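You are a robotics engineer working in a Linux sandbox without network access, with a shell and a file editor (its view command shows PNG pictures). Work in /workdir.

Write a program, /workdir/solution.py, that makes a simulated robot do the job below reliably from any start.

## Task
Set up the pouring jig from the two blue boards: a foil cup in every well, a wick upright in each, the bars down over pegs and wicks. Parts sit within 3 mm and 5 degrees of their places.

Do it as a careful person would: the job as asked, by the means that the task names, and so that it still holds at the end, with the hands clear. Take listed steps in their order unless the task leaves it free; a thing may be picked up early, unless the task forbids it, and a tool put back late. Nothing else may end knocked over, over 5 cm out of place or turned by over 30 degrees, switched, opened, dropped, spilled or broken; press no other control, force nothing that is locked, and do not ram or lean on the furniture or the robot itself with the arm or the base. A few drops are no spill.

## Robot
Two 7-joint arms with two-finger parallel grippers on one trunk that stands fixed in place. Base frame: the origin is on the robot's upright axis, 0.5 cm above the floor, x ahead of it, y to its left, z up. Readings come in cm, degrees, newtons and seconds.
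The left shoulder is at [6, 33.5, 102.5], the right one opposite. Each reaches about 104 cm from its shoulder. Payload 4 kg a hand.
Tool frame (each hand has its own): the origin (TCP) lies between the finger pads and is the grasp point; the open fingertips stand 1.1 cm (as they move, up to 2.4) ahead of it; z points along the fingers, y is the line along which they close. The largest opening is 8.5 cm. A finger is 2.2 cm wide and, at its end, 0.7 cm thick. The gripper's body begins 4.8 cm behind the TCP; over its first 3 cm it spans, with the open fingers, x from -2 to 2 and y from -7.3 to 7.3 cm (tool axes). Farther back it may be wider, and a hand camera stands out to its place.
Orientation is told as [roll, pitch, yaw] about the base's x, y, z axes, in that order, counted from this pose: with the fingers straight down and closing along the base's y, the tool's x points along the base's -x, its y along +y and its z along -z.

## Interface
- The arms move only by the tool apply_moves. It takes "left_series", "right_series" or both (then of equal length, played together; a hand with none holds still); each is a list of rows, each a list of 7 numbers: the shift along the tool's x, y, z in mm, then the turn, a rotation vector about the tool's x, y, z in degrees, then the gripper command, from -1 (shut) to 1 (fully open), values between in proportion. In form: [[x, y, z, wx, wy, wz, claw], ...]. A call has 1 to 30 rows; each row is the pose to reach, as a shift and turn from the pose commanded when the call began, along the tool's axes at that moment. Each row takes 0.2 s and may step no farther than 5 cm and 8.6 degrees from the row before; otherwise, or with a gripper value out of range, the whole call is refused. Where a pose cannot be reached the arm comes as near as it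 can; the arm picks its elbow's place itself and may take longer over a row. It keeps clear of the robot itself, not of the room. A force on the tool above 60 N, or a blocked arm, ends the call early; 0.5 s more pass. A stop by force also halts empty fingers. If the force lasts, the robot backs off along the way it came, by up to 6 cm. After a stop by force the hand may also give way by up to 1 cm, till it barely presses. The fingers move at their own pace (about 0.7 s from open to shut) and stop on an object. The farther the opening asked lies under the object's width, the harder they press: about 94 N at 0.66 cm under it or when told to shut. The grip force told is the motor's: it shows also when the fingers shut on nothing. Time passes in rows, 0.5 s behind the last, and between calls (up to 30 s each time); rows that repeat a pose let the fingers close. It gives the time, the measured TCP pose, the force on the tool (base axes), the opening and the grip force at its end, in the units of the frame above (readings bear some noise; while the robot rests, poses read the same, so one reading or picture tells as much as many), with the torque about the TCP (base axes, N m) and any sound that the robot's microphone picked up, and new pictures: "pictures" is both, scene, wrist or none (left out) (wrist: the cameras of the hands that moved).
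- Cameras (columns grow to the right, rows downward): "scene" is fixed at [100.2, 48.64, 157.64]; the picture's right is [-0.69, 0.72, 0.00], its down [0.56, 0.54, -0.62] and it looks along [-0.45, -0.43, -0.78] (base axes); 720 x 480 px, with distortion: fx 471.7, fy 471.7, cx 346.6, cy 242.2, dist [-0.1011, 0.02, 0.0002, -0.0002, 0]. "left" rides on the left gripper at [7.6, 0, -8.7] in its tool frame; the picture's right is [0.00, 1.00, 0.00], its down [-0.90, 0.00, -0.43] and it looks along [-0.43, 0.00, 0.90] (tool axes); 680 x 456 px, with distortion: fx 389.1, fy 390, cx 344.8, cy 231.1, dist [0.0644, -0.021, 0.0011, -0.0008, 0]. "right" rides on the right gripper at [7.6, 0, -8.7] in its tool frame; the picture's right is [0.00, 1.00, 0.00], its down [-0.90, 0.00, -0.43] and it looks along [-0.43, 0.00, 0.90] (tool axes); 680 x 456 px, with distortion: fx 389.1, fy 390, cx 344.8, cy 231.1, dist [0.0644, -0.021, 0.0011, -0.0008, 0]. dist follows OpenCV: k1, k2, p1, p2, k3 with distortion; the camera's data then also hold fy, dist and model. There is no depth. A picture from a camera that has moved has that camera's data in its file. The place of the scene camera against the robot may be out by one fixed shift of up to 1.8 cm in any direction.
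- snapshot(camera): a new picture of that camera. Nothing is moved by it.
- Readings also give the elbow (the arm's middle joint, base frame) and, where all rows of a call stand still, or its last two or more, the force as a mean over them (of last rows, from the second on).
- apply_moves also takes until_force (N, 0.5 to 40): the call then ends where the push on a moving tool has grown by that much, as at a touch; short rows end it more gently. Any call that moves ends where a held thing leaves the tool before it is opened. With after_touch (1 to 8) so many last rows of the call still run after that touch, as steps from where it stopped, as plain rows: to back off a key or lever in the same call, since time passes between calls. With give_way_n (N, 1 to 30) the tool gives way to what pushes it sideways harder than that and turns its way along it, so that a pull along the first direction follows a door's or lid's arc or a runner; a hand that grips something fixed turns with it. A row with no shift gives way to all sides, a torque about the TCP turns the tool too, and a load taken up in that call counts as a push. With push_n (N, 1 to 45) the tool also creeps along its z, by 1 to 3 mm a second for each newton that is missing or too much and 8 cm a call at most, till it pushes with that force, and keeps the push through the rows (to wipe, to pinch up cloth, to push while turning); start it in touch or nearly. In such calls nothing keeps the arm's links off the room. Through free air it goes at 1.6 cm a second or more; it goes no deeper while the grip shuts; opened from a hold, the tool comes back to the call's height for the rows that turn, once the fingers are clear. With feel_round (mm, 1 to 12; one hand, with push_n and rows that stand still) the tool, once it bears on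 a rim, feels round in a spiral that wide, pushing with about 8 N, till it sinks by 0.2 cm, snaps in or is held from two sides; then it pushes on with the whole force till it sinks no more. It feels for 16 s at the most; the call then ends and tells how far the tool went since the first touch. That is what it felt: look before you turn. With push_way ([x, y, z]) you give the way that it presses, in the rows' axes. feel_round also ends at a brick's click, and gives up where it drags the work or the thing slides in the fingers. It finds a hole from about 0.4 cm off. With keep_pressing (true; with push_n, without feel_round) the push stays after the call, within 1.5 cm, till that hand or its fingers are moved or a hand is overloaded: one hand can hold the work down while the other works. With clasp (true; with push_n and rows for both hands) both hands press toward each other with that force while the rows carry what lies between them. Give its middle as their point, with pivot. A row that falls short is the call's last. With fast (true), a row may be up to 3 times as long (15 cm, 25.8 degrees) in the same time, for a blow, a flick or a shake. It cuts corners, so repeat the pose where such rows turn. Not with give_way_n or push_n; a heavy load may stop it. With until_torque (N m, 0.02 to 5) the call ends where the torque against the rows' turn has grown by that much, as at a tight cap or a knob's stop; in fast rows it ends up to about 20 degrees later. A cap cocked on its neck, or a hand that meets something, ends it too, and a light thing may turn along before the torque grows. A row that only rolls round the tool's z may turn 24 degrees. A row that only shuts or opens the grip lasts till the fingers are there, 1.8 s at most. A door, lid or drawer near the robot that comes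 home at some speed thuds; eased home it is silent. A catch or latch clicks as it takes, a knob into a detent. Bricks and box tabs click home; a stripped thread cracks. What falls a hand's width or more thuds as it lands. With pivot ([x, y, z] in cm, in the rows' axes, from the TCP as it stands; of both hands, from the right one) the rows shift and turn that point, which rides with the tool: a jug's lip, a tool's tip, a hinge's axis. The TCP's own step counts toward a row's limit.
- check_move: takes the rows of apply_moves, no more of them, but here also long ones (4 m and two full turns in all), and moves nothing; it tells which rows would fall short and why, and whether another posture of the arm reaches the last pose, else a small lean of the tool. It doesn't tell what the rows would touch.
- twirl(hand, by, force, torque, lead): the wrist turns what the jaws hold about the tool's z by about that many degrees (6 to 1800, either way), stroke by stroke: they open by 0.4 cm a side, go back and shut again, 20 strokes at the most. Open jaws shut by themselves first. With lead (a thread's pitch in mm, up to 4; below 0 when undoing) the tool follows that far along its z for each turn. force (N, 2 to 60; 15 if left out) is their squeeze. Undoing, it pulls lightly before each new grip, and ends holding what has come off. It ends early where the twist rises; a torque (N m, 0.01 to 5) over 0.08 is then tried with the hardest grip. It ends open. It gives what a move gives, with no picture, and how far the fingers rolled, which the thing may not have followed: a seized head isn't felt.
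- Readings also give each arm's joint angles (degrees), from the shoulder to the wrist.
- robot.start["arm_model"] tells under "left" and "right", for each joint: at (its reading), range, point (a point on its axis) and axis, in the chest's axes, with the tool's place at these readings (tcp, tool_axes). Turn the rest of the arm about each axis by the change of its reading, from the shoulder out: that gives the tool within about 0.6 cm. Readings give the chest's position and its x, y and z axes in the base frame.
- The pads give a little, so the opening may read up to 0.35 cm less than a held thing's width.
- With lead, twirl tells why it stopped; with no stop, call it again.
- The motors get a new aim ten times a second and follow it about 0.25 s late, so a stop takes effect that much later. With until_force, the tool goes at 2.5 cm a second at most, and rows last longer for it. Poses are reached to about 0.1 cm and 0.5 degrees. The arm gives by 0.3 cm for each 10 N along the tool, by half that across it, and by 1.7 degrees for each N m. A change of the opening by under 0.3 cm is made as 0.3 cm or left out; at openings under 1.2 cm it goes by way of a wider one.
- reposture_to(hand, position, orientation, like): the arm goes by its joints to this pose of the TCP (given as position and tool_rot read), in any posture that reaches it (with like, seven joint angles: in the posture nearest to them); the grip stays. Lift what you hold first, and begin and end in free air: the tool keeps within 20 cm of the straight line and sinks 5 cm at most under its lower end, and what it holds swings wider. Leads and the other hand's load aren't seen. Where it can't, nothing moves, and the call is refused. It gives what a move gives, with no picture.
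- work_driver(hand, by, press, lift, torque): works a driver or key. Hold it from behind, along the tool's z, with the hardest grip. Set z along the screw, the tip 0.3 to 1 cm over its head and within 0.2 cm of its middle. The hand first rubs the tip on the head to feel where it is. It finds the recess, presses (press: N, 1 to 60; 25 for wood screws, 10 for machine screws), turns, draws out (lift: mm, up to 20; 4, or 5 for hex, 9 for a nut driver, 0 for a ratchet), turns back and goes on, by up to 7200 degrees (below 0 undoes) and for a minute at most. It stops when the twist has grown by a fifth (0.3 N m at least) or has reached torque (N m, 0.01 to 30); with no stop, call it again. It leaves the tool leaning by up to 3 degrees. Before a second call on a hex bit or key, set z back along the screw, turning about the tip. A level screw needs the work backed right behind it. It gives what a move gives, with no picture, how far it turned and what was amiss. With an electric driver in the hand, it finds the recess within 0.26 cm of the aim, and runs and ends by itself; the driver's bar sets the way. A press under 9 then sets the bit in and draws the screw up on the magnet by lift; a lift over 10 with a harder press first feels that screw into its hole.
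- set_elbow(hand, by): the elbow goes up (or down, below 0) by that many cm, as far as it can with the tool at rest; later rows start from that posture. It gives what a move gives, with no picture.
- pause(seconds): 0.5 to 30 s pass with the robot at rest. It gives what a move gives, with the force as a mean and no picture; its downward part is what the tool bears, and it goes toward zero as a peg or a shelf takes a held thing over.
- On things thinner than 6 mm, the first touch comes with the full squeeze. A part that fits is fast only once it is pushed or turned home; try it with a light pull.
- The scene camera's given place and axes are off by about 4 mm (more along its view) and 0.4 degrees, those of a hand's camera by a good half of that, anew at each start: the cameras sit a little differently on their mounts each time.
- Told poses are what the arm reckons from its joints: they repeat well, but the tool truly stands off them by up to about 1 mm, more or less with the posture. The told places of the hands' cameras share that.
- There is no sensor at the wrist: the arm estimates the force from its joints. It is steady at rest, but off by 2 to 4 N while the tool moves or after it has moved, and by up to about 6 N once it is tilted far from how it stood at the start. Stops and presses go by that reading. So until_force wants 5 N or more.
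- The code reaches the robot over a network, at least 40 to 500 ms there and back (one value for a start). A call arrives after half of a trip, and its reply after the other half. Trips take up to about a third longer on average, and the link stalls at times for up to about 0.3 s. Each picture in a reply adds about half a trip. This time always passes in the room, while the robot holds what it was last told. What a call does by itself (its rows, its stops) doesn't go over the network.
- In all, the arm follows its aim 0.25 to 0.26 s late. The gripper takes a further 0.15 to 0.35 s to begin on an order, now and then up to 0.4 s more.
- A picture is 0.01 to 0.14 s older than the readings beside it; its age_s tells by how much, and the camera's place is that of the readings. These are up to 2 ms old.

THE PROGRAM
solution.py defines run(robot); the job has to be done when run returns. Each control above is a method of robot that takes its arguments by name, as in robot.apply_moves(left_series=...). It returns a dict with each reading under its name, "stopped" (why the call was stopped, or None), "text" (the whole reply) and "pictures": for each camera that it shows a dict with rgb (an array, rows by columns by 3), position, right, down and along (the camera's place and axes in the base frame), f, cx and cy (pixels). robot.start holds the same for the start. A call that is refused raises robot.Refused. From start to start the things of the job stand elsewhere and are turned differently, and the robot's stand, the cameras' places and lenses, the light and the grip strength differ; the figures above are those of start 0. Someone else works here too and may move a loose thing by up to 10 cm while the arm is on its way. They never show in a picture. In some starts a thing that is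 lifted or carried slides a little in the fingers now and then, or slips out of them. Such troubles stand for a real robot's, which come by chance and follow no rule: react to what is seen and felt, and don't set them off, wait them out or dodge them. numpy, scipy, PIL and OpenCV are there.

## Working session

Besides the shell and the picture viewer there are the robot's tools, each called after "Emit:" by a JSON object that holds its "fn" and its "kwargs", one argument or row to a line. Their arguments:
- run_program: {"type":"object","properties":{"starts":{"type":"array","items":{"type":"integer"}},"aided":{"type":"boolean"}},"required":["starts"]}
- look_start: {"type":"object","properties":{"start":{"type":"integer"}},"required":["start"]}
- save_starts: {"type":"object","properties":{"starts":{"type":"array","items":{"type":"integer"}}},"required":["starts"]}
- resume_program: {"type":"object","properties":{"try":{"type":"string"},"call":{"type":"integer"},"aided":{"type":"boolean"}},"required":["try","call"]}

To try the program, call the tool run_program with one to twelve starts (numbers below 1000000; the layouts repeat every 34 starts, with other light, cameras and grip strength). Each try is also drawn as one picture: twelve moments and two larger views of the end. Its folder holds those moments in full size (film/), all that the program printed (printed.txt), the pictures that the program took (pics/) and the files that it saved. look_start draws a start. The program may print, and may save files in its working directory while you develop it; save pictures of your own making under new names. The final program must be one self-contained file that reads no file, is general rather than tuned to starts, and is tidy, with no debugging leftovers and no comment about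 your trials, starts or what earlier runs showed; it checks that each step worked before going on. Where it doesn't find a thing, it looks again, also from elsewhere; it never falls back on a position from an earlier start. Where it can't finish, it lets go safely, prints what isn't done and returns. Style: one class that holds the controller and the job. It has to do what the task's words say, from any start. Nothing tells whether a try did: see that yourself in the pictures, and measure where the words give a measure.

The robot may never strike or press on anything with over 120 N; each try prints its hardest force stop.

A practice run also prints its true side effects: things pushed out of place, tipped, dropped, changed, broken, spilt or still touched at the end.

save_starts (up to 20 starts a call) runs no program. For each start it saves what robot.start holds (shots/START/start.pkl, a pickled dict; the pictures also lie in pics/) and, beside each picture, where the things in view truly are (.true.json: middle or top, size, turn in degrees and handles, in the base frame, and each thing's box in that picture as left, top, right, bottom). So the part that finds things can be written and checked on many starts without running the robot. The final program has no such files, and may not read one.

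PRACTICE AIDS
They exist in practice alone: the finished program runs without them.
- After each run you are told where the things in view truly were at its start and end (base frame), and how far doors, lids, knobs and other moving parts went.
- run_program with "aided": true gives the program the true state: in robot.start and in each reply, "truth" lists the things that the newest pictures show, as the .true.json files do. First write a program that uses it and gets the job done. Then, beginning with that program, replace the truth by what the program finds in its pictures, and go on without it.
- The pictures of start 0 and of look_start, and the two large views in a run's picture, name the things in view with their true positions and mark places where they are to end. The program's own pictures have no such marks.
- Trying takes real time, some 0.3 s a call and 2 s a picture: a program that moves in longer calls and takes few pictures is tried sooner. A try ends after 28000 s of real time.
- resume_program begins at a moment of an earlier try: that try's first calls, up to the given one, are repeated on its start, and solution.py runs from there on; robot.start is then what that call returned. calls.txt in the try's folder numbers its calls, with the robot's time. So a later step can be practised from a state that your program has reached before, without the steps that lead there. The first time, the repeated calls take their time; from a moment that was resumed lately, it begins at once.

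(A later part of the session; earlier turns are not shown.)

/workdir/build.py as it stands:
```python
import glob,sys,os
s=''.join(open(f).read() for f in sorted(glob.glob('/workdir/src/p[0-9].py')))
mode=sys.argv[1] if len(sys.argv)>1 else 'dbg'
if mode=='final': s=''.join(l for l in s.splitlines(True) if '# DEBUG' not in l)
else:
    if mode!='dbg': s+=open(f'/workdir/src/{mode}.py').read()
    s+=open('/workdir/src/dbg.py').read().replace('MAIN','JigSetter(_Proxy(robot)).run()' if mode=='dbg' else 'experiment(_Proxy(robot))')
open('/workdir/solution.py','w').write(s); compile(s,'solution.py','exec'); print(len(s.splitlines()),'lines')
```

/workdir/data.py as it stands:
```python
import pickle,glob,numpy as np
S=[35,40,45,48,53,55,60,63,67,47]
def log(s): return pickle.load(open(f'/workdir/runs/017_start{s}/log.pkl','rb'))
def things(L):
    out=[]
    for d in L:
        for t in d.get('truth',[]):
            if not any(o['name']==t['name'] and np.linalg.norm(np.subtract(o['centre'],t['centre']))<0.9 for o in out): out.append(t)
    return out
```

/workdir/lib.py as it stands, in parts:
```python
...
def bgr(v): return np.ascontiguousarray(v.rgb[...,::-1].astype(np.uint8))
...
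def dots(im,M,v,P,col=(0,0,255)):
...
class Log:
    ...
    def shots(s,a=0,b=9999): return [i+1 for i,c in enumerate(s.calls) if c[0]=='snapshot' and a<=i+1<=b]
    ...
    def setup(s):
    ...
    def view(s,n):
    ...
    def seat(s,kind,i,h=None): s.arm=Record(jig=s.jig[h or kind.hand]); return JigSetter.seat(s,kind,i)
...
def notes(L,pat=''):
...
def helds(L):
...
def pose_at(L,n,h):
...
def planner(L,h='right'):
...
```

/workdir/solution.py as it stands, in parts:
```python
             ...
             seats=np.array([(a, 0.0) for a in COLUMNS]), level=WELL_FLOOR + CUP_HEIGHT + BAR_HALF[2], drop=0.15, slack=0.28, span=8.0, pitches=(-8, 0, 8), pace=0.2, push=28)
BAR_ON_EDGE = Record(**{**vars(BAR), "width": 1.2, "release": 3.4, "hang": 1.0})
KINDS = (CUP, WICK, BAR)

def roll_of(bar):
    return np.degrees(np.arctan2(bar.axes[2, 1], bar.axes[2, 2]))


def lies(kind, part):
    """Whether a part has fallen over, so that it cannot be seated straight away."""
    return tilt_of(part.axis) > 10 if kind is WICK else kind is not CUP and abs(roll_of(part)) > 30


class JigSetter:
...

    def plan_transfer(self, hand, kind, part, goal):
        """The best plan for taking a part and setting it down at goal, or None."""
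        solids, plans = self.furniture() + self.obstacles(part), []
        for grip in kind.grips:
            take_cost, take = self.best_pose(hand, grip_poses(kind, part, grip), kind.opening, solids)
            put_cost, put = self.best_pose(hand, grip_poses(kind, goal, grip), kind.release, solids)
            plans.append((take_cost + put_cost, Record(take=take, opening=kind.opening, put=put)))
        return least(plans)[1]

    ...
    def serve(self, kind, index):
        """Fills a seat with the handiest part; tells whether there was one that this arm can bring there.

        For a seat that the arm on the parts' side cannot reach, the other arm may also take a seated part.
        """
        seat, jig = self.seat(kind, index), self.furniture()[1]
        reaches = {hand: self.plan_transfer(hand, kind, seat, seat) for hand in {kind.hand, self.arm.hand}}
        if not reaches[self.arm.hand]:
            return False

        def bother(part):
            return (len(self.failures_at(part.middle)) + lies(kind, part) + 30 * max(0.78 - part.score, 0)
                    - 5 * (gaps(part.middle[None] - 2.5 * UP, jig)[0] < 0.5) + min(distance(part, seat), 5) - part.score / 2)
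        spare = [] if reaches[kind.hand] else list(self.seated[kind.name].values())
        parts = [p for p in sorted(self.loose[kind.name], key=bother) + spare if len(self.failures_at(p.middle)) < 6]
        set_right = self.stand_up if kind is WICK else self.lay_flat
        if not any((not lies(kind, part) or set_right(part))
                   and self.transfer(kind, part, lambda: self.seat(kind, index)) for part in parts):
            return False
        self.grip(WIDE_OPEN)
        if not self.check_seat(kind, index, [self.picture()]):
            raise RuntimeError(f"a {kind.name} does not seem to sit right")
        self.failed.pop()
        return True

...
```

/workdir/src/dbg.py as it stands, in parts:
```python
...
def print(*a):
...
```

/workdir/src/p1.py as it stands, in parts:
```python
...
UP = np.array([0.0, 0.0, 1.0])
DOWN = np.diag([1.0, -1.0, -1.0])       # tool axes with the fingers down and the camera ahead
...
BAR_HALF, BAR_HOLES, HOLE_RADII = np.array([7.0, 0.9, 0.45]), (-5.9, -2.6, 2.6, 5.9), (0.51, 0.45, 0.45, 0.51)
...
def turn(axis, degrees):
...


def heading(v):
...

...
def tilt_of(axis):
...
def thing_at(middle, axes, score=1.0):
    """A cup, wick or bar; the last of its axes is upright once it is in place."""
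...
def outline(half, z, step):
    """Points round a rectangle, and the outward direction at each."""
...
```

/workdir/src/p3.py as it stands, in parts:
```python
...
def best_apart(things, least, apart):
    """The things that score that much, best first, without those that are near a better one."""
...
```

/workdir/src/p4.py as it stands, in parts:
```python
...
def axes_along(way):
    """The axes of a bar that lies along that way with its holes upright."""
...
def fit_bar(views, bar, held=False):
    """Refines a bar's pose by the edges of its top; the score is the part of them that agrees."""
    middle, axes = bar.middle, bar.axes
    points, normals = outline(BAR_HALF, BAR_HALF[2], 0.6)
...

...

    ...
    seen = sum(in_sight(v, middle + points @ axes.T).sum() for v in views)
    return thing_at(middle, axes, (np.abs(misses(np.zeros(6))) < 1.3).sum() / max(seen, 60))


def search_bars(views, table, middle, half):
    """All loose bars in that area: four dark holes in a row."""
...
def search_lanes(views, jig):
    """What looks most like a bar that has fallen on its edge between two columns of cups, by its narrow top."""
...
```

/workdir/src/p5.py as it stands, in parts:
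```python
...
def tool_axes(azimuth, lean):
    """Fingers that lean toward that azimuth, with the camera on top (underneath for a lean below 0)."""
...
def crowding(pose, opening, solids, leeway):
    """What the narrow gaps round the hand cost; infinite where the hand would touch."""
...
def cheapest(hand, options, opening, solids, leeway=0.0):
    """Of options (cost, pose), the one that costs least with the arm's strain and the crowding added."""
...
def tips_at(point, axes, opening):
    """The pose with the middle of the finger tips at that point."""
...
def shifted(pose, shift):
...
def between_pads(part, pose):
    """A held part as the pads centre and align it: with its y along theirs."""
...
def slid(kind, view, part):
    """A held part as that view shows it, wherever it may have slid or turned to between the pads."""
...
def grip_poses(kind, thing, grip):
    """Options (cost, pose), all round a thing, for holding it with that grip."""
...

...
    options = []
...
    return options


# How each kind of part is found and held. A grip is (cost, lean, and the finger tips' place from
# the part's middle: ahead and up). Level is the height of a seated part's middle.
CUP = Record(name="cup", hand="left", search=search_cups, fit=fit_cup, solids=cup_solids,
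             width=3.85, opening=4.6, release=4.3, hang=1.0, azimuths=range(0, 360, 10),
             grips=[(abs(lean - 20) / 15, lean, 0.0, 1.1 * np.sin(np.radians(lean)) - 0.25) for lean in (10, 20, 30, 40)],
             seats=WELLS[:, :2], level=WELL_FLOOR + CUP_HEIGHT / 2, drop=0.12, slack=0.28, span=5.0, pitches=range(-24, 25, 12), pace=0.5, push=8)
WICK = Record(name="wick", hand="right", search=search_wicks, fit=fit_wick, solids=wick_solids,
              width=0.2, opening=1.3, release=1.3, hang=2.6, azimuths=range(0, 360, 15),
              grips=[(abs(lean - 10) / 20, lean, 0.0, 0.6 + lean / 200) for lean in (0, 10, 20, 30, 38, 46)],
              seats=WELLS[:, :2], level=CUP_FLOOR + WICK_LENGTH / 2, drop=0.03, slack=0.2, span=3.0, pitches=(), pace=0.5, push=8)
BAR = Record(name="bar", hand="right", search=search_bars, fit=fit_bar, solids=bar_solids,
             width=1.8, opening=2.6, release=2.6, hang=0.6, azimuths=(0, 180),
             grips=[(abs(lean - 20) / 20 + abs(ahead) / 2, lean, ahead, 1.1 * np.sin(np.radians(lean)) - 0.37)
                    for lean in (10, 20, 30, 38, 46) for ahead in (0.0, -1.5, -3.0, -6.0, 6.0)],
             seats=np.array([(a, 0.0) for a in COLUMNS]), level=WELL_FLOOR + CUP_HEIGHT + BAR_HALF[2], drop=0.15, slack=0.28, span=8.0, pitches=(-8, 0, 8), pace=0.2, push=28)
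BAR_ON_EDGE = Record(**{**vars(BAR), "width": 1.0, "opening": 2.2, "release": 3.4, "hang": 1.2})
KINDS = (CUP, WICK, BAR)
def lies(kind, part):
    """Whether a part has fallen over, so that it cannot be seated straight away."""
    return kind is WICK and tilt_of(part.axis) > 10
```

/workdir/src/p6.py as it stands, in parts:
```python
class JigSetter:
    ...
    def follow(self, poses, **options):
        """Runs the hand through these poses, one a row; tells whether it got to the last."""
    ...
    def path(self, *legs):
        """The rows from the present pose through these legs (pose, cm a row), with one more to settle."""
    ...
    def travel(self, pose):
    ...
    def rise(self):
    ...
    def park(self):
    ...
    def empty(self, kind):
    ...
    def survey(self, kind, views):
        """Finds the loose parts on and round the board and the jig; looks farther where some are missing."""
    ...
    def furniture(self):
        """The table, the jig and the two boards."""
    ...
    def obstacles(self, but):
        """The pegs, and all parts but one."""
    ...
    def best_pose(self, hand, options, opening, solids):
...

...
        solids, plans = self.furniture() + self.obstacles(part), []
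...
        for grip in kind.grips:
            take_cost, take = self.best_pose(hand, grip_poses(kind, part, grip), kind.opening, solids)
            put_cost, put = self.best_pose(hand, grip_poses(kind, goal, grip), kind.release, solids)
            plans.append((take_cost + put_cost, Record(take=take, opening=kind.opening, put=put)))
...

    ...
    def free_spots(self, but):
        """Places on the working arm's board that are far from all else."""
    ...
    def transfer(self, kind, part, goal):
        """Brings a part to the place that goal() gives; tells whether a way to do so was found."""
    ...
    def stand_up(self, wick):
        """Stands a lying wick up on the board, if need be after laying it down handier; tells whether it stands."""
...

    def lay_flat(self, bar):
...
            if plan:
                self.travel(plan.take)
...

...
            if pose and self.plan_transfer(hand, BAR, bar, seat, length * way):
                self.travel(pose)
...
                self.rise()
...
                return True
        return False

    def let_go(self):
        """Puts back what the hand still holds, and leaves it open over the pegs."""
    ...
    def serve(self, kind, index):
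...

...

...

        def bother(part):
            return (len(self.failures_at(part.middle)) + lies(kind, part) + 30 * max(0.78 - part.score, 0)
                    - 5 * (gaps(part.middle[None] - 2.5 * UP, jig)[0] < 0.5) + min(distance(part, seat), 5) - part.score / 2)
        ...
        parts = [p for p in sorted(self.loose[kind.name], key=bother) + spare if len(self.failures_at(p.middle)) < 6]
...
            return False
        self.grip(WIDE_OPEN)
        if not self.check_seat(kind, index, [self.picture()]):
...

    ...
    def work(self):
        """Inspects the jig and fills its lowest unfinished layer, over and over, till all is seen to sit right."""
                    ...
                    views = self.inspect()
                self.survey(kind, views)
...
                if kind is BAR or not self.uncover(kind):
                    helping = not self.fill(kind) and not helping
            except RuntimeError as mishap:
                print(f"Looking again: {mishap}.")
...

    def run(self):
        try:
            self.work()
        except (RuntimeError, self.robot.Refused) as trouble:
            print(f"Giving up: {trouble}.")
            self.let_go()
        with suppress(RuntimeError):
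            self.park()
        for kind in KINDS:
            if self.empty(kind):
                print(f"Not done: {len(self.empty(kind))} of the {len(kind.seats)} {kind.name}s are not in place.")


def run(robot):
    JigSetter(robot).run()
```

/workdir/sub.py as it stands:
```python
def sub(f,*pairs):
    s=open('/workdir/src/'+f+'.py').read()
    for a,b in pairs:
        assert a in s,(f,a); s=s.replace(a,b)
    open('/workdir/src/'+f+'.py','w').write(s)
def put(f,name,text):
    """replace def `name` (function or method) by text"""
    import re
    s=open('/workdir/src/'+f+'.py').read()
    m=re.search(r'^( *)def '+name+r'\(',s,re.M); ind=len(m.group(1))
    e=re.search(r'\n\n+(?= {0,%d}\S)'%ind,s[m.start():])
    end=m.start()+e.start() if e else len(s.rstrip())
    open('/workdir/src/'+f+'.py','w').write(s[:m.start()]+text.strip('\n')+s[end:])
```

```bash
cd /workdir && cat > e1.py <<'EOF'
from sub import *
put('p6','lay_flat','''
    def lay_flat(self, bar):
        """Takes a bar that stands on its edge by its faces, and tips it over on the board the way it leans."""
        hand, level = self.arm.hand, thing_at(bar.middle + 0.6 * UP, axes_along(bar.axes[:, 0]))
        tipping = turn([1, 0, 0], np.copysign(40, bar.axes[2, 1]))
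        for spot, yaw in product(self.free_spots(None), (90, -90)):
            goal = thing_at(spot + 2.2 * UP, turn(UP, self.board[hand][3] + yaw) @ tipping)
            plan = self.plan_transfer(hand, BAR_ON_EDGE, level, goal)
            if plan:
                self.travel(plan.take)
                self.take(BAR_ON_EDGE, plan.take, plan.opening)
                self.put(plan.put)
                raise RuntimeError("a bar had to be laid flat")

    def nudge(self, bar, seat):
        """Pushes a bar that cannot be gripped along its length till it can be; tells whether it did."""
        hand, solids = self.arm.hand, self.furniture() + self.obstacles(bar)
        for length, way in product((2.0, 4.0, 6.0, 8.0), (bar.axes[:, 0], -bar.axes[:, 0])):
            stroke = (length + 1.5) * way * [1, 1, 0]
            pose = cheapest(hand, pushing_poses(bar, way, stroke, solids), 0.0, solids)[1]
            if pose and self.plan_transfer(hand, BAR, thing_at(bar.middle + length * way, bar.axes), seat, bar):
                self.travel(pose)
                self.grip(0.0)
                if not self.follow(self.path((pose, 0.5), (shifted(pose, stroke), 0.4)), until_force=12):
                    raise RuntimeError("a bar would not slide")
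                self.follow(self.path((shifted(self.arm.aim, -0.7 * way), 0.4)))
                self.rise()
                bar.middle = bar.middle + (length + 1.0) * way
                return True
        return False
''')
sub('p6',('''        set_right = self.stand_up if kind is WICK else self.lay_flat
        if not any((not lies(kind, part) or set_right(part))
                   and self.transfer(kind, part, lambda: self.seat(kind, index)) for part in parts):
            return False
''','''        if not (any((not lies(kind, part) or self.stand_up(part)) and bring(part) for part in parts)
                or kind is BAR and any(self.nudge(bar, seat) and bring(bar) for bar in self.loose["bar"])):
            return False
'''),('''        def bother(part):
''','''        def bring(part):
            return self.transfer(kind, part, lambda: self.seat(kind, index))

        def bother(part):
'''),('''    def plan_transfer(self, hand, kind, part, goal):
        """The best plan for taking a part and setting it down at goal, or None."""
        solids, plans = self.furniture() + self.obstacles(part), []
        for grip in kind.grips:
            take_cost, take = self.best_pose(hand, grip_poses(kind, part, grip), kind.opening, solids)
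''','''    def plan_transfer(self, hand, kind, part, goal, shift=0.0):
        """The best plan for taking a part (once it has been shifted so) and setting it down at goal, or None."""
        solids, plans = self.furniture() + self.obstacles(part), []
        part = thing_at(part.middle + shift, part.axes)
        for grip in kind.grips:
            take_cost, take = self.best_pose(hand, grip_poses(kind, part, grip), kind.opening, solids)
'''),('self.plan_transfer(hand, BAR, thing_at(bar.middle + length * way, bar.axes), seat, bar)','self.plan_transfer(hand, BAR, bar, seat, length * way)'),
('''                self.survey(kind, views)
''','''                self.survey(kind, views)
                if kind is BAR and len(self.loose["bar"]) < len(self.empty(BAR)):
                    for bar in best_apart([search_lanes(views, self.arm.jig)], 0.5, 0.0):
                        self.lay_flat(bar)
'''))
sub('p5',('''def roll_of(bar):
    return np.degrees(np.arctan2(bar.axes[2, 1], bar.axes[2, 2]))


''',''),('''    return tilt_of(part.axis) > 10 if kind is WICK else kind is not CUP and abs(roll_of(part)) > 30''','''    return kind is WICK and tilt_of(part.axis) > 10'''),
('''# How each kind of part is found''','''def pushing_poses(bar, way, stroke, solids):
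    """Options (cost, pose) for the shut fingers behind a bar's end, from which they are free to make that stroke."""
    options = []
    for side, lean in product((1, -1), (0, 10, 20, 30)):
        axes = tool_axes(heading(-side * way), side * lean)
        pose = tips_at(bar.middle - (BAR_HALF[0] + 0.5 + lean / 80) * way - 0.15 * UP + 1.1 * side * axes[:, 0], axes, 0.0)
        options.append((lean / 30 + max(crowding(shifted(pose, part * stroke), 0.0, solids, 0.0)
                                        for part in np.linspace(0, 1, 5)), pose))
    return options


# How each kind of part is found'''),('"width": 1.2, "release": 3.4, "hang": 1.0','"width": 1.0, "opening": 2.2, "release": 3.4, "hang": 1.2'))
EOF
python3 e1.py && cat > t49.py <<'EOF'
from lib import *
for r,m,e in (('032_start185',122,134),('033_start190',113,130)):
    L=Log(r).setup(); j=planner(L); V=[L.view(n) for n in L.shots(1,e)[-11:]]
    for i in range(8): j.seated['cup'][i]=j.seat(CUP,i); j.seated['wick'][i]=j.seat(WICK,i)
    j.loose['bar']=search_bars(V,j.table,j.arm.jig,(16,24)); print(r,j.arm.jig,j.board['right'])
    j.travel=lambda p: print('   travel',p[0],p[1][:,2]); j.grip=lambda o:0; j.rise=lambda:0; j.take=lambda *a:0; j.put=j.travel
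    j.path=lambda *l:l; j.arm.aim=(np.zeros(3),DOWN)
    j.follow=lambda l,**k: print('   to',l[-1][0][0]) or True
    for b in j.loose['bar']:
        ok=[bool(j.plan_transfer('right',BAR,b,j.seat(BAR,i))) for i in range(4)]; print(b.middle,ok)
        if not any(ok): t=time.time(); print(j.nudge(b,j.seat(BAR,2)),b.middle,time.time()-t)
    b=search_lanes(V[:5],j.arm.jig); print('lane',b.middle,b.score)
    if b.score>.5:
        t=time.time()
        try: j.lay_flat(b)
        except RuntimeError as x: print(x)
        print(time.time()-t)
EOF
python3 t49.py; cat src/dbg.py
```

```text
032_start185 [ 56.98  11.22  76.27 -85.84] [ 62.3  -20.    76.28 -84.  ]
[58.79  5.64 78.69] [False, False, False, False]
   travel [50.61  4.36 81.11] [-0.17 -0.03 -0.98]
   to [54.06  4.9  81.11]
   to [-0.69 -0.11 -0.  ]
True [61.76  6.1  78.69] 0.2649667263031006
[60.14 -6.   76.66] [False, False, False, False]
   travel [68.69 -5.07 78.94] [ 0.  0. -1.]
   to [65.21 -5.44 78.94]
   to [0.7  0.08 0.  ]
True [57.16 -6.32 76.66] 0.2628910541534424
[56.51 15.84 79.65] [True, True, True, True]
lane [56.93 11.82 79.13] 0.8392604580886073
   travel [56.52 11.78 81.94] [ 0.17  0.02 -0.98]
   travel [ 68.25 -28.01  80.96] [ 0.24 -0.61 -0.75]
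a bar had to be laid flat
0.15530109405517578
033_start190 [ 65.87   9.62  76.83 -92.78] [ 62.9  -19.7   76.87 -93.  ]
[64.05 -5.79 77.28] [False, False, False, False]
   travel [72.01 -6.05 79.78] [ 0.34 -0.01 -0.94]
   to [66.51 -5.87 79.78]
   to [ 0.7  -0.02 -0.  ]
True [59.06 -5.62 77.29] 1.0086629390716553
[65.39  9.79 79.31] [True, True, True, True]
[64.7   4.07 79.3 ] [True, True, True, True]
lane [65.15 15.36 79.75] 0.6630406158649369
   travel [64.32 15.37 82.63] [ 0.34 -0.   -0.94]
   travel [ 66.97 -31.39  81.58] [ 0.37  0.59 -0.72]
a bar had to be laid flat
0.13778257369995117


import pickle as _pk, builtins as _b, traceback as _tb
_LOG = []; _TXT = []
def print(*a):
    _TXT.append(f"[{len(_LOG)}] " + " ".join(str(x) for x in a))
    if str(a[0])[:1].isupper(): _b.print(_TXT[-1])
class _Proxy:
    def __init__(s, r): s.r = r; s.start = r.start; s.Refused = r.Refused
    def __getattr__(s, n):
        def f(**k):
            o = getattr(s.r, n)(**k)
            d = dict(o); d['pictures'] = {c: {**p, 'rgb': None} for c, p in (o.get('pictures') or {}).items()}
            _LOG.append((n, k, d))
            if o.get('stopped'): print('stop', o['stopped'])
            return o
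        return f
_JOB = []
_init = JigSetter.__init__
def _keep(s, r): _JOB.append(s); _init(s, r)
JigSetter.__init__ = _keep
def run(robot):
    try: MAIN
    except Exception: _b.print(_tb.format_exc()[-1500:])
    finally:
        _pk.dump(({k: v for k, v in robot.start.items() if k != 'pictures'}, _LOG), open('log.pkl', 'wb')); open('notes.txt', 'w').write('\n'.join(_TXT) + '\n')
        _pk.dump(({h: a.camera for h, a in _JOB[0].arms.items()}, {h: a.jig for h, a in _JOB[0].arms.items()}, _JOB[0].board), open('setup.pkl', 'wb'))
```

```bash
cd /workdir && python3 - <<'EOF'
from sub import *
sub('p6',('''            except RuntimeError as mishap:''','''            except (RuntimeError, ValueError, self.robot.Refused) as mishap:'''))
put('p6','run','''
    def run(self):
        try:
            self.work()
        except Exception as trouble:
            print(f"Giving up: {trouble!r}.")
            print(__import__("traceback").format_exc()[-900:])  # DEBUG
        with suppress(RuntimeError, self.robot.Refused):
            self.let_go()
            self.park()
        for kind in KINDS:
            if self.empty(kind):
                print(f"Not done: {len(self.empty(kind))} of the {len(kind.seats)} {kind.name}s are not in place.")
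''')
EOF
python3 build.py; tail -25 src/p6.py
```

```text
1631 lines
                    for bar in best_apart([search_lanes(views, self.arm.jig)], 0.5, 0.0):
                        self.lay_flat(bar)
                if kind is BAR or not self.uncover(kind):
                    helping = not self.fill(kind) and not helping
            except (RuntimeError, ValueError, self.robot.Refused) as mishap:
                print(f"Looking again: {mishap}.")
                self.let_go()
            setbacks += 1

    def run(self):
        try:
            self.work()
        except Exception as trouble:
            print(f"Giving up: {trouble!r}.")
            print(__import__("traceback").format_exc()[-900:])  # DEBUG
        with suppress(RuntimeError, self.robot.Refused):
            self.let_go()
            self.park()
        for kind in KINDS:
            if self.empty(kind):
                print(f"Not done: {len(self.empty(kind))} of the {len(kind.seats)} {kind.name}s are not in place.")


def run(robot):
    JigSetter(robot).run()
```

Emit:
{"fn": "resume_program", "kwargs": {
  "try": "032_start185",
  "call": 152,
  "aided": true
}}

```text
start 185: the program ran to its end; ended at 1502 s after 771 calls; force stops 0; side effects: none; picture: runs/034_start185/film.png
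truly, at the start (base frame, cm): pouring jig middle [57.0, 11.2, 79.0], turned 94.0 degrees; pleated foil cup middle [52.6, 47.9, 77.5], turned 88.0 degrees; pleated foil cup middle [51.0, 40.6, 77.8], turned -52.0 degrees; pleated foil cup middle [49.1, 29.4, 77.7], turned -94.0 degrees; pleated foil cup middle [59.6, 47.3, 77.6], turned -65.0 degrees; pleated foil cup middle [59.3, 36.5, 77.8], turned 1.0 degrees; pleated foil cup middle [59.1, 29.7, 77.8], turned 24.0 degrees; pleated foil cup middle [67.3, 44.0, 77.8], turned -51.0 degrees; pleated foil cup middle [67.6, 30.4, 77.8], turned -147.0 degrees; long straight wick middle [65.2, -10.2, 78.8], turned 84.0 degrees; long straight wick middle [51.4, -30.4, 78.0], turned 26.0 degrees; long straight wick middle [69.6, -16.0, 78.8], turned 84.0 degrees; long straight wick middle [51.0, -4.8, 78.0], turned -139.0 degrees; long straight wick middle [50.8, -13.8, 78.0], turned 109.0 degrees; long straight wick middle [51.0, -26.1, 78.0], turned 178.0 degrees; long straight wick middle [63.7, -4.0, 76.6], turned 10.0 degrees
truly, at the end (base frame, cm): pouring jig middle [57.0, 11.2, 79.0], turned 94.0 degrees; pleated foil cup middle [55.0, 2.3, 78.4], turned 21.0 degrees; pleated foil cup middle [59.7, 8.5, 78.4], turned 1.0 degrees; pleated foil cup middle [59.4, 14.2, 78.4], turned 0.0 degrees; pleated foil cup middle [53.6, 19.7, 78.4], turned 109.0 degrees; pleated foil cup middle [58.9, 20.0, 78.4], turned -92.0 degrees; pleated foil cup middle [54.1, 13.9, 78.3], turned -161.0 degrees; pleated foil cup middle [60.1, 2.7, 78.4], turned -98.0 degrees; pleated foil cup middle [54.6, 8.0, 78.4], turned 56.0 degrees; long straight wick middle [54.6, 8.1, 79.6], turned -122.0 degrees; long straight wick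 middle [54.9, 2.3, 79.6], turned 98.0 degrees; long straight wick middle [53.6, 19.7, 79.6], turned -109.0 degrees; wooden wick bar middle [56.4, 19.9, 79.7], turned 4.0 degrees; wooden wick bar middle [57.2, 8.3, 79.7], turned 4.0 degrees; wooden wick bar middle [56.7, 14.1, 79.7], turned 4.0 degrees; charger cable middle [71.5, 67.2, 76.5]
[522] Looking again: a wick does not seem to sit right.
[558] Looking again: the wick is not in the fingers.
```

```bash
cd /workdir && grep -v "sits cup" runs/034_start185/notes.txt | grep -v "^.[0-9]*. \(held\|slid\)" | awk '!/sits (wick|bar) [0-9] 5/' | cut -c1-170 | head -80; cat runs/034_start185/printed.txt
```

```text
[31] unwind right [-0. -0. -0.] [-39.  24.   3.  74.  -1.  77.   2.]
[70] survey cup [([50.9, 40.6, 77.8], 1, 1.0), ([52.5, 47.9, 77.5], 17, 1.0), ([49.1, 29.5, 77.7], 25, 1.0), ([67.6, 30.4, 77.8], 0, 1.0), ([59.2, 36.5, 77.8], 1, 0.99), 
[75] unwind left [ 0. -0. -0.] [ 3. 24. 13. 75. 14. 52. -3.]
[81] approach cup [50.94 40.64 77.87] 1.0 [-0.02 -0.01  0.11] 1.0 21
[95] unwind left [-0. -0.  0.] [ 29.  23.   7.  75.   7.  64. -30.]
[100] put cup [ 0.    0.01 -0.01] [-0.2, 0.4, 2.1]
[114] unwind left [-0.  0.  0.] [-21.  24.  -4.  74.  -0.  72. -44.]
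[116] approach cup [52.49 47.92 77.58] 1.0 [ 0.04 -0.02  0.01] 1.0 9
[130] unwind left [ 0. -0.  0.] [ 35.  23.   5.  75.   7.  64. -27.]
[135] put cup [ 0.07 -0.   -0.04] [-0.5, -0.6, 1.0]
[144] unwind left [-0. -0.  0.] [-30.  32. -53.  73.  28.  -9.  -9.]
[154] unwind left [-0. -0.  0.] [ 40.  28.  51.  76. -26. -10.  10.]
[163] approach cup [49.08 29.44 77.69] 1.0 [-0.04  0.03  0.15] 1.0 20
[173] put cup [ 0.08 -0.    0.07] [-0.7, 1.7, 1.7]
[185] approach cup [67.58 30.38 77.84] 0.99 [0.02 0.08 0.07] 1.0 19
[200] put cup [ 0.05 -0.06  0.03] [-1.4, 2.3, 1.9]
[213] approach cup [59.24 36.49 77.83] 1.0 [0.02 0.02 0.07] 1.0 19
[236] put cup [ 0.07 -0.03  0.08] [-0.5, 1.1, 1.4]
[248] approach cup [62.9  30.02 77.68] 1.0 [0.04 0.01 0.09] 1.0 19
[280] put cup [0.06 0.04 0.05] [-0.8, 0.8, 0.1]
[293] approach cup [59.6  47.29 77.61] 1.0 [0.02 0.05 0.11] 1.0 16
[323] put cup [0.02 0.01 0.07] [-0.5, 1.7, 0.3]
[342] unwind right [-0. -0.  0.] [54. 23.  8. 76. 20. 62. -2.]
[364] survey wick [([63.7, -4.0, 76.7], 98, 0.93), ([51.0, -26.1, 78.1], 0, 0.92), ([65.2, -10.1, 78.9], 0, 0.92), ([59.1, -3.8, 78.1], 0, 0.89), ([51.4, -30.4, 78.1], 0,
[371] unwind right [ 0. -0.  0.] [ 8. 24. -0. 75. -0. 66.  1.]
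[375] approach wick [ 51.04 -26.13  78.05] 0.97 [0.   0.05 0.  ] 0.67 10
[384] unwind right [ 0. -0.  0.] [43. 23. -3. 75.  1. 71.  4.]
[389] put wick [-0.03 -0.    0.02] [0.6, -1.8, 2.8]
[393] sits wick 1 1 [-0.11 -0.03  0.  ] 0.0 0.69
[401] approach wick [ 65.23 -10.17  78.85] 0.85 [0.02 0.01 0.  ] 0.83 10
[410] put wick [-0.02 -0.05 -0.04] [-1.1, -0.9, 0.7]
[414] sits wick 3 1 [-0.05 -0.07  0.  ] 0.0 0.47
[422] approach wick [59.12 -3.82 78.05] 0.93 [-0.01  0.01  0.  ] 0.89 10
[431] put wick [-0.09  0.    0.  ] [-1.5, 0.0, 2.6]
[435] sits wick 0 1 [-0.17 -0.01  0.  ] 0.0 0.81
[442] unwind right [-0.  0. -0.] [ 3. 24. -0. 75.  0. 67.  1.]
[446] approach wick [ 51.45 -30.44  78.05] 0.93 [0.01 0.01 0.  ] 0.78 10
[455] put wick [0.02 0.02 0.07] [-0.9, -1.5, 0.2]
[459] sits wick 5 1 [-0.01  0.01  0.  ] 0.0 0.31
[467] approach wick [ 69.61 -16.02  78.85] 0.85 [0.04 0.01 0.  ] 0.89 10
[476] put wick [0.03 0.02 0.08] [-1.2, -1.1, 1.3]
[480] sits wick 2 1 [-0.06 -0.08  0.  ] 0.0 0.31
[488] approach wick [ 50.84 -13.76  78.05] 0.87 [0.03 0.01 0.  ] 0.78 10
[497] put wick [ 0.05 -0.    0.12] [0.8, -1.0, -0.6]
[501] sits wick 7 1 [-0.02 -0.18  0.  ] 0.0 0.28
[509] approach wick [51.03 -4.73 78.05] 0.92 [ 0.01 -0.01  0.  ] 0.89 10
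[518] put wick [ 0.04 -0.04  0.07] [-0.8, -1.1, 0.3]
[522] sits wick 4 1 [-0.02 -0.02  0.  ] 0.0 0.25
[522] Looking again: a wick does not seem to sit right.
[546] survey wick [([63.7, -4.0, 76.7], 98, 0.92), ([71.9, -21.0, 76.7], 99, 0.74), ([71.8, -28.1, 76.9], 84, 0.68)]
[552] righting 7.8 1.3 0.6 [(26, -114), (53, 113)]
[554] approach wick [63.71 -4.02 76.68] 0.94 [ 0.01  0.07 -0.01] 0.91 26
[558] Looking again: the wick is not in the fingers.
[582] unwind right [0. 0. 0.] [-3. 24. -9. 74. -8. 57.  2.]
[588] survey wick [([63.5, -4.1, 76.7], 99, 0.91), ([72.0, -21.0, 76.7], 98, 0.76), ([74.2, 3.5, 78.5], 36, 0.67), ([71.8, -28.2, 76.9], 83, 0.66)]
[600] righting 8.0 1.3 0.6 [(3, 61), (75, -52)]
[602] approach wick [63.54 -3.93 76.68] 0.87 [-0.05 -0.17  0.03] 0.96 3
[611] put wick [-0.04 -0.07 -0.02] [0.2, -1.3, -0.7]
[621] approach wick [ 58.64 -14.86  78.85] 0.84 [0.01 0.01 0.  ] 0.89 10
[630] put wick [-0.11 -0.05 -0.04] [0.0, -1.8, 0.7]
[634] sits wick 6 1 [-0.15 -0.02  0.  ] 0.0 0.39
[658] survey bar [([62.3, -20.3, 78.3], 0, 0.96), ([63.0, -27.1, 78.3], 0, 0.94), ([62.6, -23.7, 78.3], 0, 0.94), ([63.4, -30.5, 78.3], 0, 0.92)]
[666] approach bar [ 62.24 -20.35  78.29] 0.91 [-0.   -0.01  0.03] 0.91 20
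[674] unwind right [-0. -0. -0.] [ 49.  23.   4.  76.  13.  66. -45.]
[679] put bar [ 0.03 -0.07 -0.08] [-0.5, -1.6, 0.1]
[683] sits bar 0 1 [ 0.03 -0.05 -0.09] 0.9 0.95
[691] approach bar [ 62.99 -27.1   78.27] 0.9 [-0.18 -0.02 -0.41] 0.8 10
[700] put bar [-0.   -0.08  0.01] [0.2, -1.1, -0.1]
[704] sits bar 1 1 [-0.04 -0.06 -0.07] 0.7 0.89
[712] approach bar [ 62.63 -23.73  78.29] 0.9 [-0.05  0.02  0.03] 0.97 20
[721] put bar [ 0.01 -0.07  0.02] [0.4, -1.4, -0.1]
[725] sits bar 2 1 [ 0.01 -0.01 -0.05] 0.4 0.91
[735] unwind right [-0.  0. -0.] [ 1. 24. -2. 75. -1. 62.  4.]
[737] approach bar [ 63.37 -30.5   78.29] 0.91 [-0.02  0.    0.02] 0.93 20
[746] put bar [-0.03 -0.05  0.1 ] [-0.1, -1.8, 0.0]
[750] sits bar 3 1 [-0.07 -0.03 -0.1 ] 0.9 0.93
[754] unwind right [0. 0. 0.] [55. 23. 10. 76. 18. 61. -1.]
[770] unwind right [ 0. -0. -0.] [-40.  24.   1.  74.  -0.  77.   1.]
[522] Looking again: a wick does not seem to sit right.
[558] Looking again: the wick is not in the fingers.
```

View /workdir/runs/034_start185/film.png

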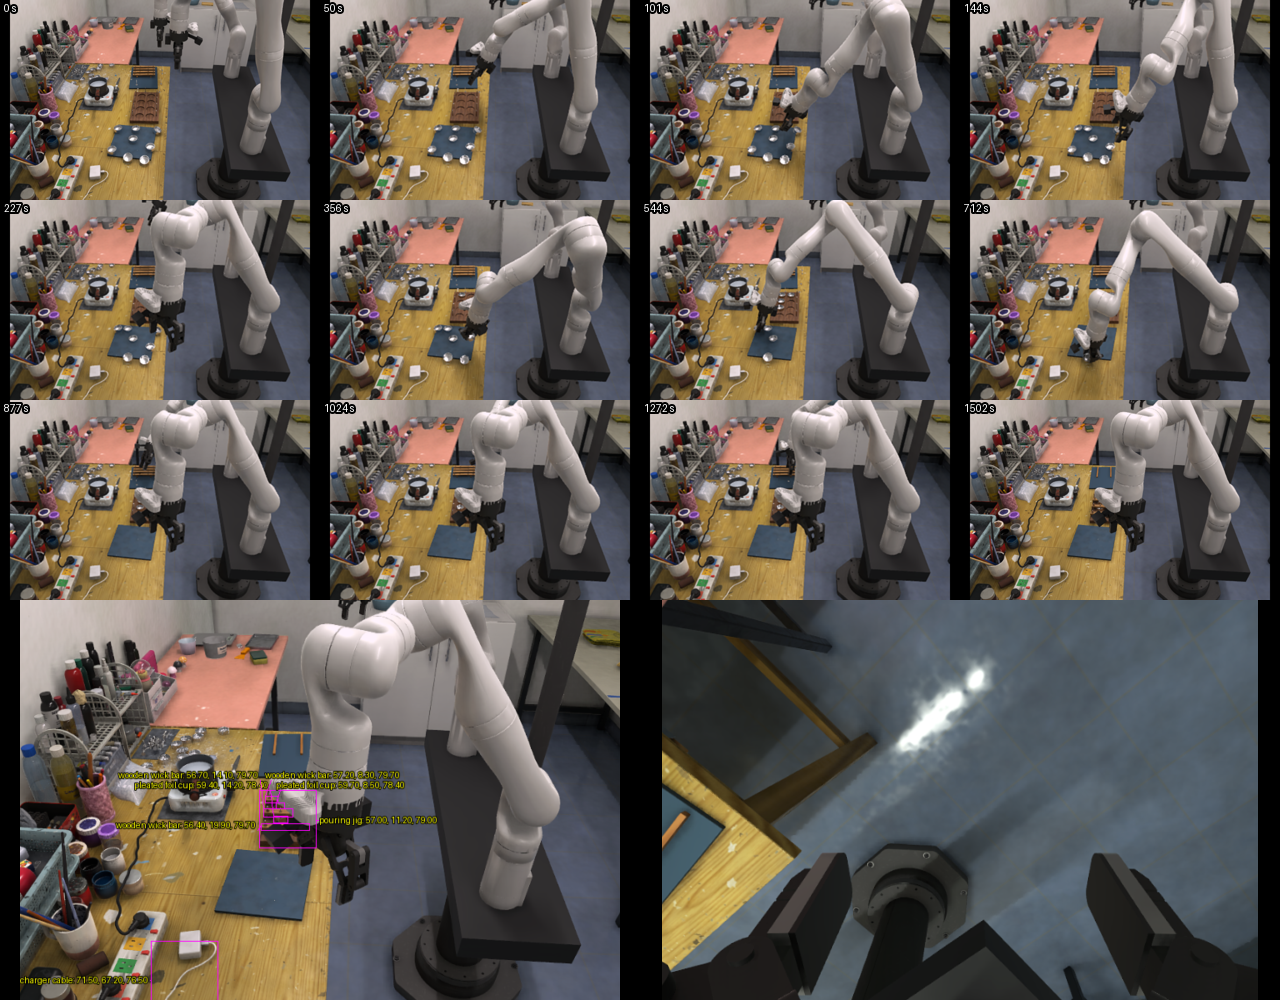

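```bash
cd /workdir && for r in 028_start188 031_start190 032_start185 033_start190; do echo $r; tail -n 2 runs/$r/calls.txt | cut -c1-100; done
```

```text
028_start188
1965 3864.9 s snapshot
1966 3895.4 s apply_moves
031_start190
736 1091.9 s apply_moves
737 1092.0 s snapshot
032_start185
779 1235.6 s apply_moves
780 1235.7 s snapshot
033_start190
660 1009.7 s apply_moves
661 1009.8 s snapshot
```

Emit:
{"fn": "resume_program", "kwargs": {
  "try": "032_start185",
  "call": 780,
  "aided": true
}}

```text
start 185: the program ran to its end; ended at 2211 s after 649 calls; force stops 0; side effects: none; picture: runs/035_start185/film.png
truly, at the start (base frame, cm): pouring jig middle [57.0, 11.2, 79.0], turned 94.0 degrees; pleated foil cup middle [52.6, 47.9, 77.5], turned 88.0 degrees; pleated foil cup middle [51.0, 40.6, 77.8], turned -52.0 degrees; pleated foil cup middle [49.1, 29.4, 77.7], turned -94.0 degrees; pleated foil cup middle [59.6, 47.3, 77.6], turned -65.0 degrees; pleated foil cup middle [59.3, 36.5, 77.8], turned 1.0 degrees; pleated foil cup middle [59.1, 29.7, 77.8], turned 24.0 degrees; pleated foil cup middle [67.3, 44.0, 77.8], turned -51.0 degrees; pleated foil cup middle [67.6, 30.4, 77.8], turned -147.0 degrees; long straight wick middle [65.2, -10.2, 78.8], turned 84.0 degrees; long straight wick middle [51.4, -30.4, 78.0], turned 26.0 degrees; long straight wick middle [69.6, -16.0, 78.8], turned 84.0 degrees; long straight wick middle [51.0, -4.8, 78.0], turned -139.0 degrees; long straight wick middle [50.8, -13.8, 78.0], turned 109.0 degrees; long straight wick middle [51.0, -26.1, 78.0], turned 178.0 degrees; long straight wick middle [63.7, -4.0, 76.6], turned 10.0 degrees
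truly, at the end (base frame, cm): pouring jig middle [57.0, 11.2, 79.0], turned 94.0 degrees; pleated foil cup middle [55.1, 2.2, 78.4], turned 19.0 degrees; pleated foil cup middle [59.8, 8.5, 78.4], turned -9.0 degrees; pleated foil cup middle [59.3, 14.4, 78.4], turned -1.0 degrees; pleated foil cup middle [53.7, 19.7, 78.4], turned 109.0 degrees; pleated foil cup middle [59.0, 20.1, 78.4], turned -1.0 degrees; pleated foil cup middle [54.2, 14.0, 78.3], turned -163.0 degrees; pleated foil cup middle [60.2, 2.6, 78.4], turned -102.0 degrees; pleated foil cup middle [54.7, 8.2, 78.4], turned 69.0 degrees; long straight wick middle [59.7, 8.5, 79.6], turned 102.0 degrees; long straight wick middle [60.2, 2.6, 79.6], turned 72.0 degrees; long straight wick middle [54.2, 13.9, 79.6], turned 117.0 degrees; long straight wick middle [54.6, 8.3, 79.6], turned -110.0 degrees; long straight wick middle [59.3, 14.4, 79.6], turned 121.0 degrees; long straight wick middle [53.8, 19.7, 79.6], turned -149.0 degrees; long straight wick middle [55.0, 2.3, 79.6], turned -169.0 degrees
truly, parts that move: hot plate knob turns from 0 (shut) to 240 (open) degrees: 0 at the start, 0 to 0 on the way, 0 at the end; green socket switch turns from -13 (shut) to 13 (open) degrees: 13 at the start, 13 to 13 on the way, 13 at the end
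[206] Looking again: a bar had to be laid flat.
[300] Looking again: the bar is not in the fingers as it was taken.
[539] Looking again: the bar is not in the fingers as it was taken.
[584] Looking again: the bar is not in the fingers as it was taken.
```

```bash
cd /workdir && grep -v "sits cup\|unwind" runs/035_start185/notes.txt | awk '!/sits (wick|bar) [0-9] 5/' | cut -c1-150 | sed -n '1,200p' | grep -n "bar\|slid\|Look\|stop" | cut -c1-140
```

```text
4:[101] slid [55.06  2.37 84.91] 0.0 1.0
8:[177] survey bar [([56.5, 15.8, 79.7], 2, 0.89), ([58.8, 5.7, 78.7], 0, 0.88), ([59.6, -4.7, 76.7], 0, 0.87)]
9:[195] survey bar [([59.6, -4.7, 76.7], 0, 0.9), ([58.8, 5.7, 78.8], 0, 0.89), ([56.5, 15.8, 79.7], 2, 0.89)]
10:[204] put bar [-0.05 -0.07  0.06] [-0.6, -1.1, -0.5]
11:[206] Looking again: a bar had to be laid flat.
15:[245] slid [59.72  8.58 84.85] 0.1 1.0
18:[274] survey bar [([56.3, -21.4, 78.1], 11, 0.95), ([56.5, 15.8, 79.7], 2, 0.89), ([58.8, 5.5, 78.7], 0, 0.88), ([59.6, -4.7, 76.7], 0, 0
19:[294] approach bar [ 56.34 -21.43  78.04] 0.93 [-0.12 -0.03 -0.13] 0.86 21
20:[300] held bar [57.12, 8.34, 83.62] [[0.9972, -0.0754, 0.0018], [0.0754, 0.9972, 0.001], [-0.0019, -0.0008, 1.0]]
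21:[300] slid [56.97  8.23 83.52] 0.8 0.43
22:[300] Looking again: the bar is not in the fingers as it was taken.
23:[305] put bar [-0.14  0.    0.01] [-0.5, -1.1, 2.3]
24:[330] survey bar [([56.3, -21.4, 78.1], 11, 0.96), ([56.5, 15.8, 79.7], 2, 0.89), ([58.8, 5.5, 78.7], 0, 0.89), ([59.6, -4.7, 76.7], 1, 0
25:[345] approach bar [56.49 15.82 79.69] 0.9 [-0.01  0.03 -0.01] 0.86 21
26:[351] held bar [57.59, 2.55, 83.64] [[-0.9975, 0.0702, -0.0003], [-0.0702, -0.9975, -0.0028], [-0.0005, -0.0028, 1.0]]
27:[351] slid [57.55  2.53 83.72] 0.7 0.86
28:[354] put bar [-0.09  0.02 -0.  ] [0.3, -0.6, 1.4]
29:[358] sits bar 3 1 [-0.06  0.03 -0.01] 0.5 0.91
30:[378] approach bar [ 56.3  -21.44  78.04] 0.93 [-0.02  0.02  0.03] 0.98 21
31:[384] held bar [57.15, 8.34, 83.57] [[-0.9974, 0.0717, -0.0057], [-0.0717, -0.9974, 0.0027], [-0.0055, 0.0031, 1.0]]
32:[384] slid [56.92  8.33 83.37] 0.4 0.63
33:[387] put bar [-0.14 -0.01 -0.05] [-0.6, -0.4, 1.2]
34:[391] sits bar 2 1 [0.06 0.02 0.02] 0.1 0.91
35:[408] approach bar [59.54 -4.78 76.72] 0.88 [ 0.04  0.02 -0.14] 0.97 46
36:[414] held bar [56.24, 19.88, 83.73] [[-0.9973, 0.0738, -0.0018], [-0.0738, -0.9973, -0.0009], [-0.0018, -0.0008, 1.0]]
37:[414] slid [56.19 19.88 83.66] 0.8 0.85
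38:[417] put bar [-0.07 -0.04  0.02] [0.1, -2.4, 0.8]
39:[421] sits bar 0 1 [-0.03 -0.01 -0.1 ] 0.9 0.89
40:[467] survey bar [([58.8, 5.6, 78.7], 0, 0.89)]
41:[514] survey bar [([58.8, 5.5, 78.8], 0, 0.87)]
42:[533] approach bar [61.71  5.93 78.73] 0.95 [-0.11  0.01 -0.1 ] 0.77 20
43:[539] held bar [56.82, 14.14, 83.67] [[0.9978, -0.0663, -0.0026], [0.0663, 0.9978, 0.0043], [0.0023, -0.0044, 1.0]]
44:[539] slid [56.79 14.05 83.65] 1.0 0.45
45:[539] Looking again: the bar is not in the fingers as it was taken.
46:[545] put bar [ 0.01 -0.1  -0.02] [-1.2, -1.9, 0.4]
47:[570] survey bar [([61.7, 5.8, 78.7], 0, 0.86)]
48:[578] approach bar [61.7   5.77 78.7 ] 0.95 [-0.11  0.01 -0.04] 0.79 20
49:[584] held bar [56.72, 14.06, 83.68] [[0.9973, -0.0727, 0.0019], [0.0727, 0.9973, 0.0038], [-0.0022, -0.0037, 1.0]]
50:[584] slid [56.67 14.07 83.79] 0.8 0.45
51:[584] Looking again: the bar is not in the fingers as it was taken.
52:[590] put bar [-0.04 -0.14  0.05] [0.6, -1.1, 1.0]
53:[615] survey bar [([61.8, 5.6, 79.0], 6, 0.88)]
54:[623] approach bar [61.77  5.6  79.01] 0.91 [-0.19 -0.05 -0.26] 0.81 14
55:[629] held bar [56.72, 14.1, 83.66] [[0.9974, -0.0716, -0.0011], [0.0716, 0.9974, -0.0007], [0.0012, 0.0006, 1.0]]
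56:[629] slid [56.66 14.09 83.73] 1.9 0.5
57:[632] put bar [-0.01 -0.07 -0.02] [-0.4, -1.0, 0.4]
58:[636] sits bar 1 1 [-0.07 -0.03  0.05] 3.7 0.85
```

```bash
cd /workdir && cat > t50.py <<'EOF'
from lib import *
L=Log('035_start185').setup()
ims=[]
for n,k,p in helds(L):
    if n in (300,384,539,629):
        v=L.view(L.shots(1,n)[-1]); im=bgr(v); dots(im,np.eye(2,3),v,p.middle+outline(BAR_HALF,.45,1.2)[0]@p.axes.T); ims.append(cv2.resize(im,None,fx=.75,fy=.75))
cv2.imwrite('v.png',np.vstack([np.hstack(ims[:2]),np.hstack(ims[2:])]))
for m,t in notes(L,'sits .* 5 '):
    a=re.match(r'sits (\w+) (\d) 5 \[(.*)\] (\S+) (\S+)',t)
    if a:
        d=np.array(a[3].split(),float)
        if float(a[5])>.45 and (np.linalg.norm(d)>.19 or float(a[4])>3): print(m,t)
EOF
python3 t50.py | awk 'NR<=14 || /^6[3-9]/'; cat t40.py
```

```text
58 sits wick 6 5 [ 0.04 -0.27  0.  ] 0.0 0.64
75 sits wick 5 5 [-0.07  0.18  0.  ] 0.0 0.62
75 sits wick 6 5 [ 0.04 -0.28  0.  ] 0.0 0.68
75 sits cup 2 5 [-0.03  0.14 -0.12] 4.3 0.63
75 sits cup 3 5 [-0.08  0.15 -0.12] 3.9 0.49
119 sits wick 5 5 [-0.07  0.18  0.  ] 0.0 0.57
119 sits cup 2 5 [-0.02  0.16 -0.08] 6.6 0.61
119 sits cup 3 5 [-0.07  0.16 -0.13] 3.8 0.49
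130 sits cup 2 5 [-0.04  0.11 -0.15] 2.2 0.6
165 sits wick 5 5 [-0.07  0.19  0.  ] 0.0 0.72
165 sits cup 3 5 [-0.08  0.17 -0.11] 3.0 0.51
219 sits wick 5 5 [-0.06  0.2   0.  ] 0.0 0.66
from lib import *
import sys
D={k:[] for k in KIND}; S={k:[] for k in KIND}
for r in [r for p in sys.argv[1:] for r in runs(p)]:
    L=Log(r)
    for n,t in notes(L,'put '):
        e=np.array(t.split('[')[1].split(']')[0].split(),float); h='left' if 'left_series' in L.calls[n-1][1] else 'right'
        P=[np.array(L.calls[m-1][2][h+'_position']) for m in (n,n-1,n-2) if L.calls[m-1][0]!='snapshot']; Q=[p for p in P if p[2]>P[0][2]+0.4]
        if Q and Q[0][2]<P[0][2]+1: D[t.split()[1]].append([*e[:2],*(e+Q[0]-P[0])[:2]])
    for n,t in notes(L,'sits')[-20:]:
        if float(t.split()[-1])>0.45: S[t.split()[1]].append([np.linalg.norm(np.array(t.split('[')[1].split(']')[0].split(),float)),float(t.split()[-2])])
for k,d in D.items():
    d=np.array(d); s=np.array(S[k]); f=lambda a:np.percentile(np.linalg.norm(a,axis=1),[50,90,100])
    print(k,len(d),'final',f(d[:,:2]),'if corrected',f(d[:,:2]-d[:,2:]),'end dist',np.percentile(s[:,0],[50,90,100]),'tilt',np.percentile(s[:,1],[50,90,100]))
```

View /workdir/v.png

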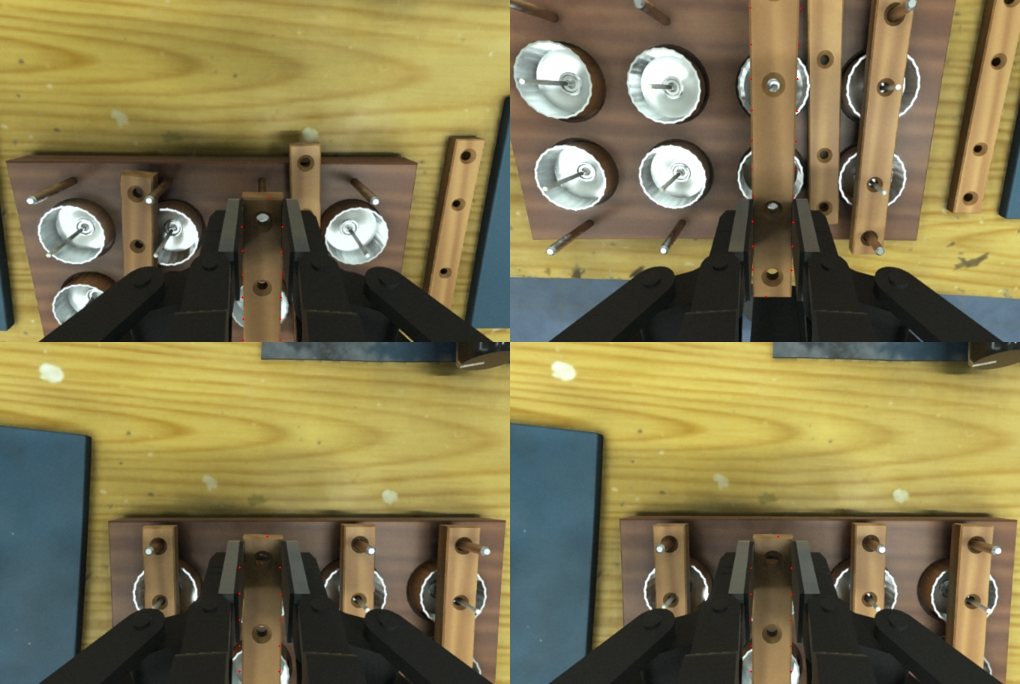

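```bash
cd /workdir && python3 - <<'EOF'
from sub import *
sub('p4',('.sum() / max(seen, 60))','.sum() / max(seen, 42 if held else 60))'))
EOF
cat > t51.py <<'EOF'
from lib import *
L=Log('035_start185').setup()
for n,k,p in helds(L):
    if k is BAR:
        m=L.shots(1,n)[-1]; q=slid(k,L.view(m),between_pads(p,pose_at(L,m,'right'))); print(n,q.middle-p.middle,round(q.score,2))
EOF
python3 t51.py; python3 build.py
```

```text
300 [-0.28  0.05 -0.13] 0.62
351 [-0.04 -0.02  0.08] 0.86
384 [-0.23 -0.01 -0.2 ] 0.63
414 [-0.05 -0.   -0.07] 0.85
539 [-0.03 -0.09 -0.02] 0.6
584 [-0.05  0.01  0.11] 0.61
629 [-0.07 -0.02  0.05] 0.68
1631 lines
```

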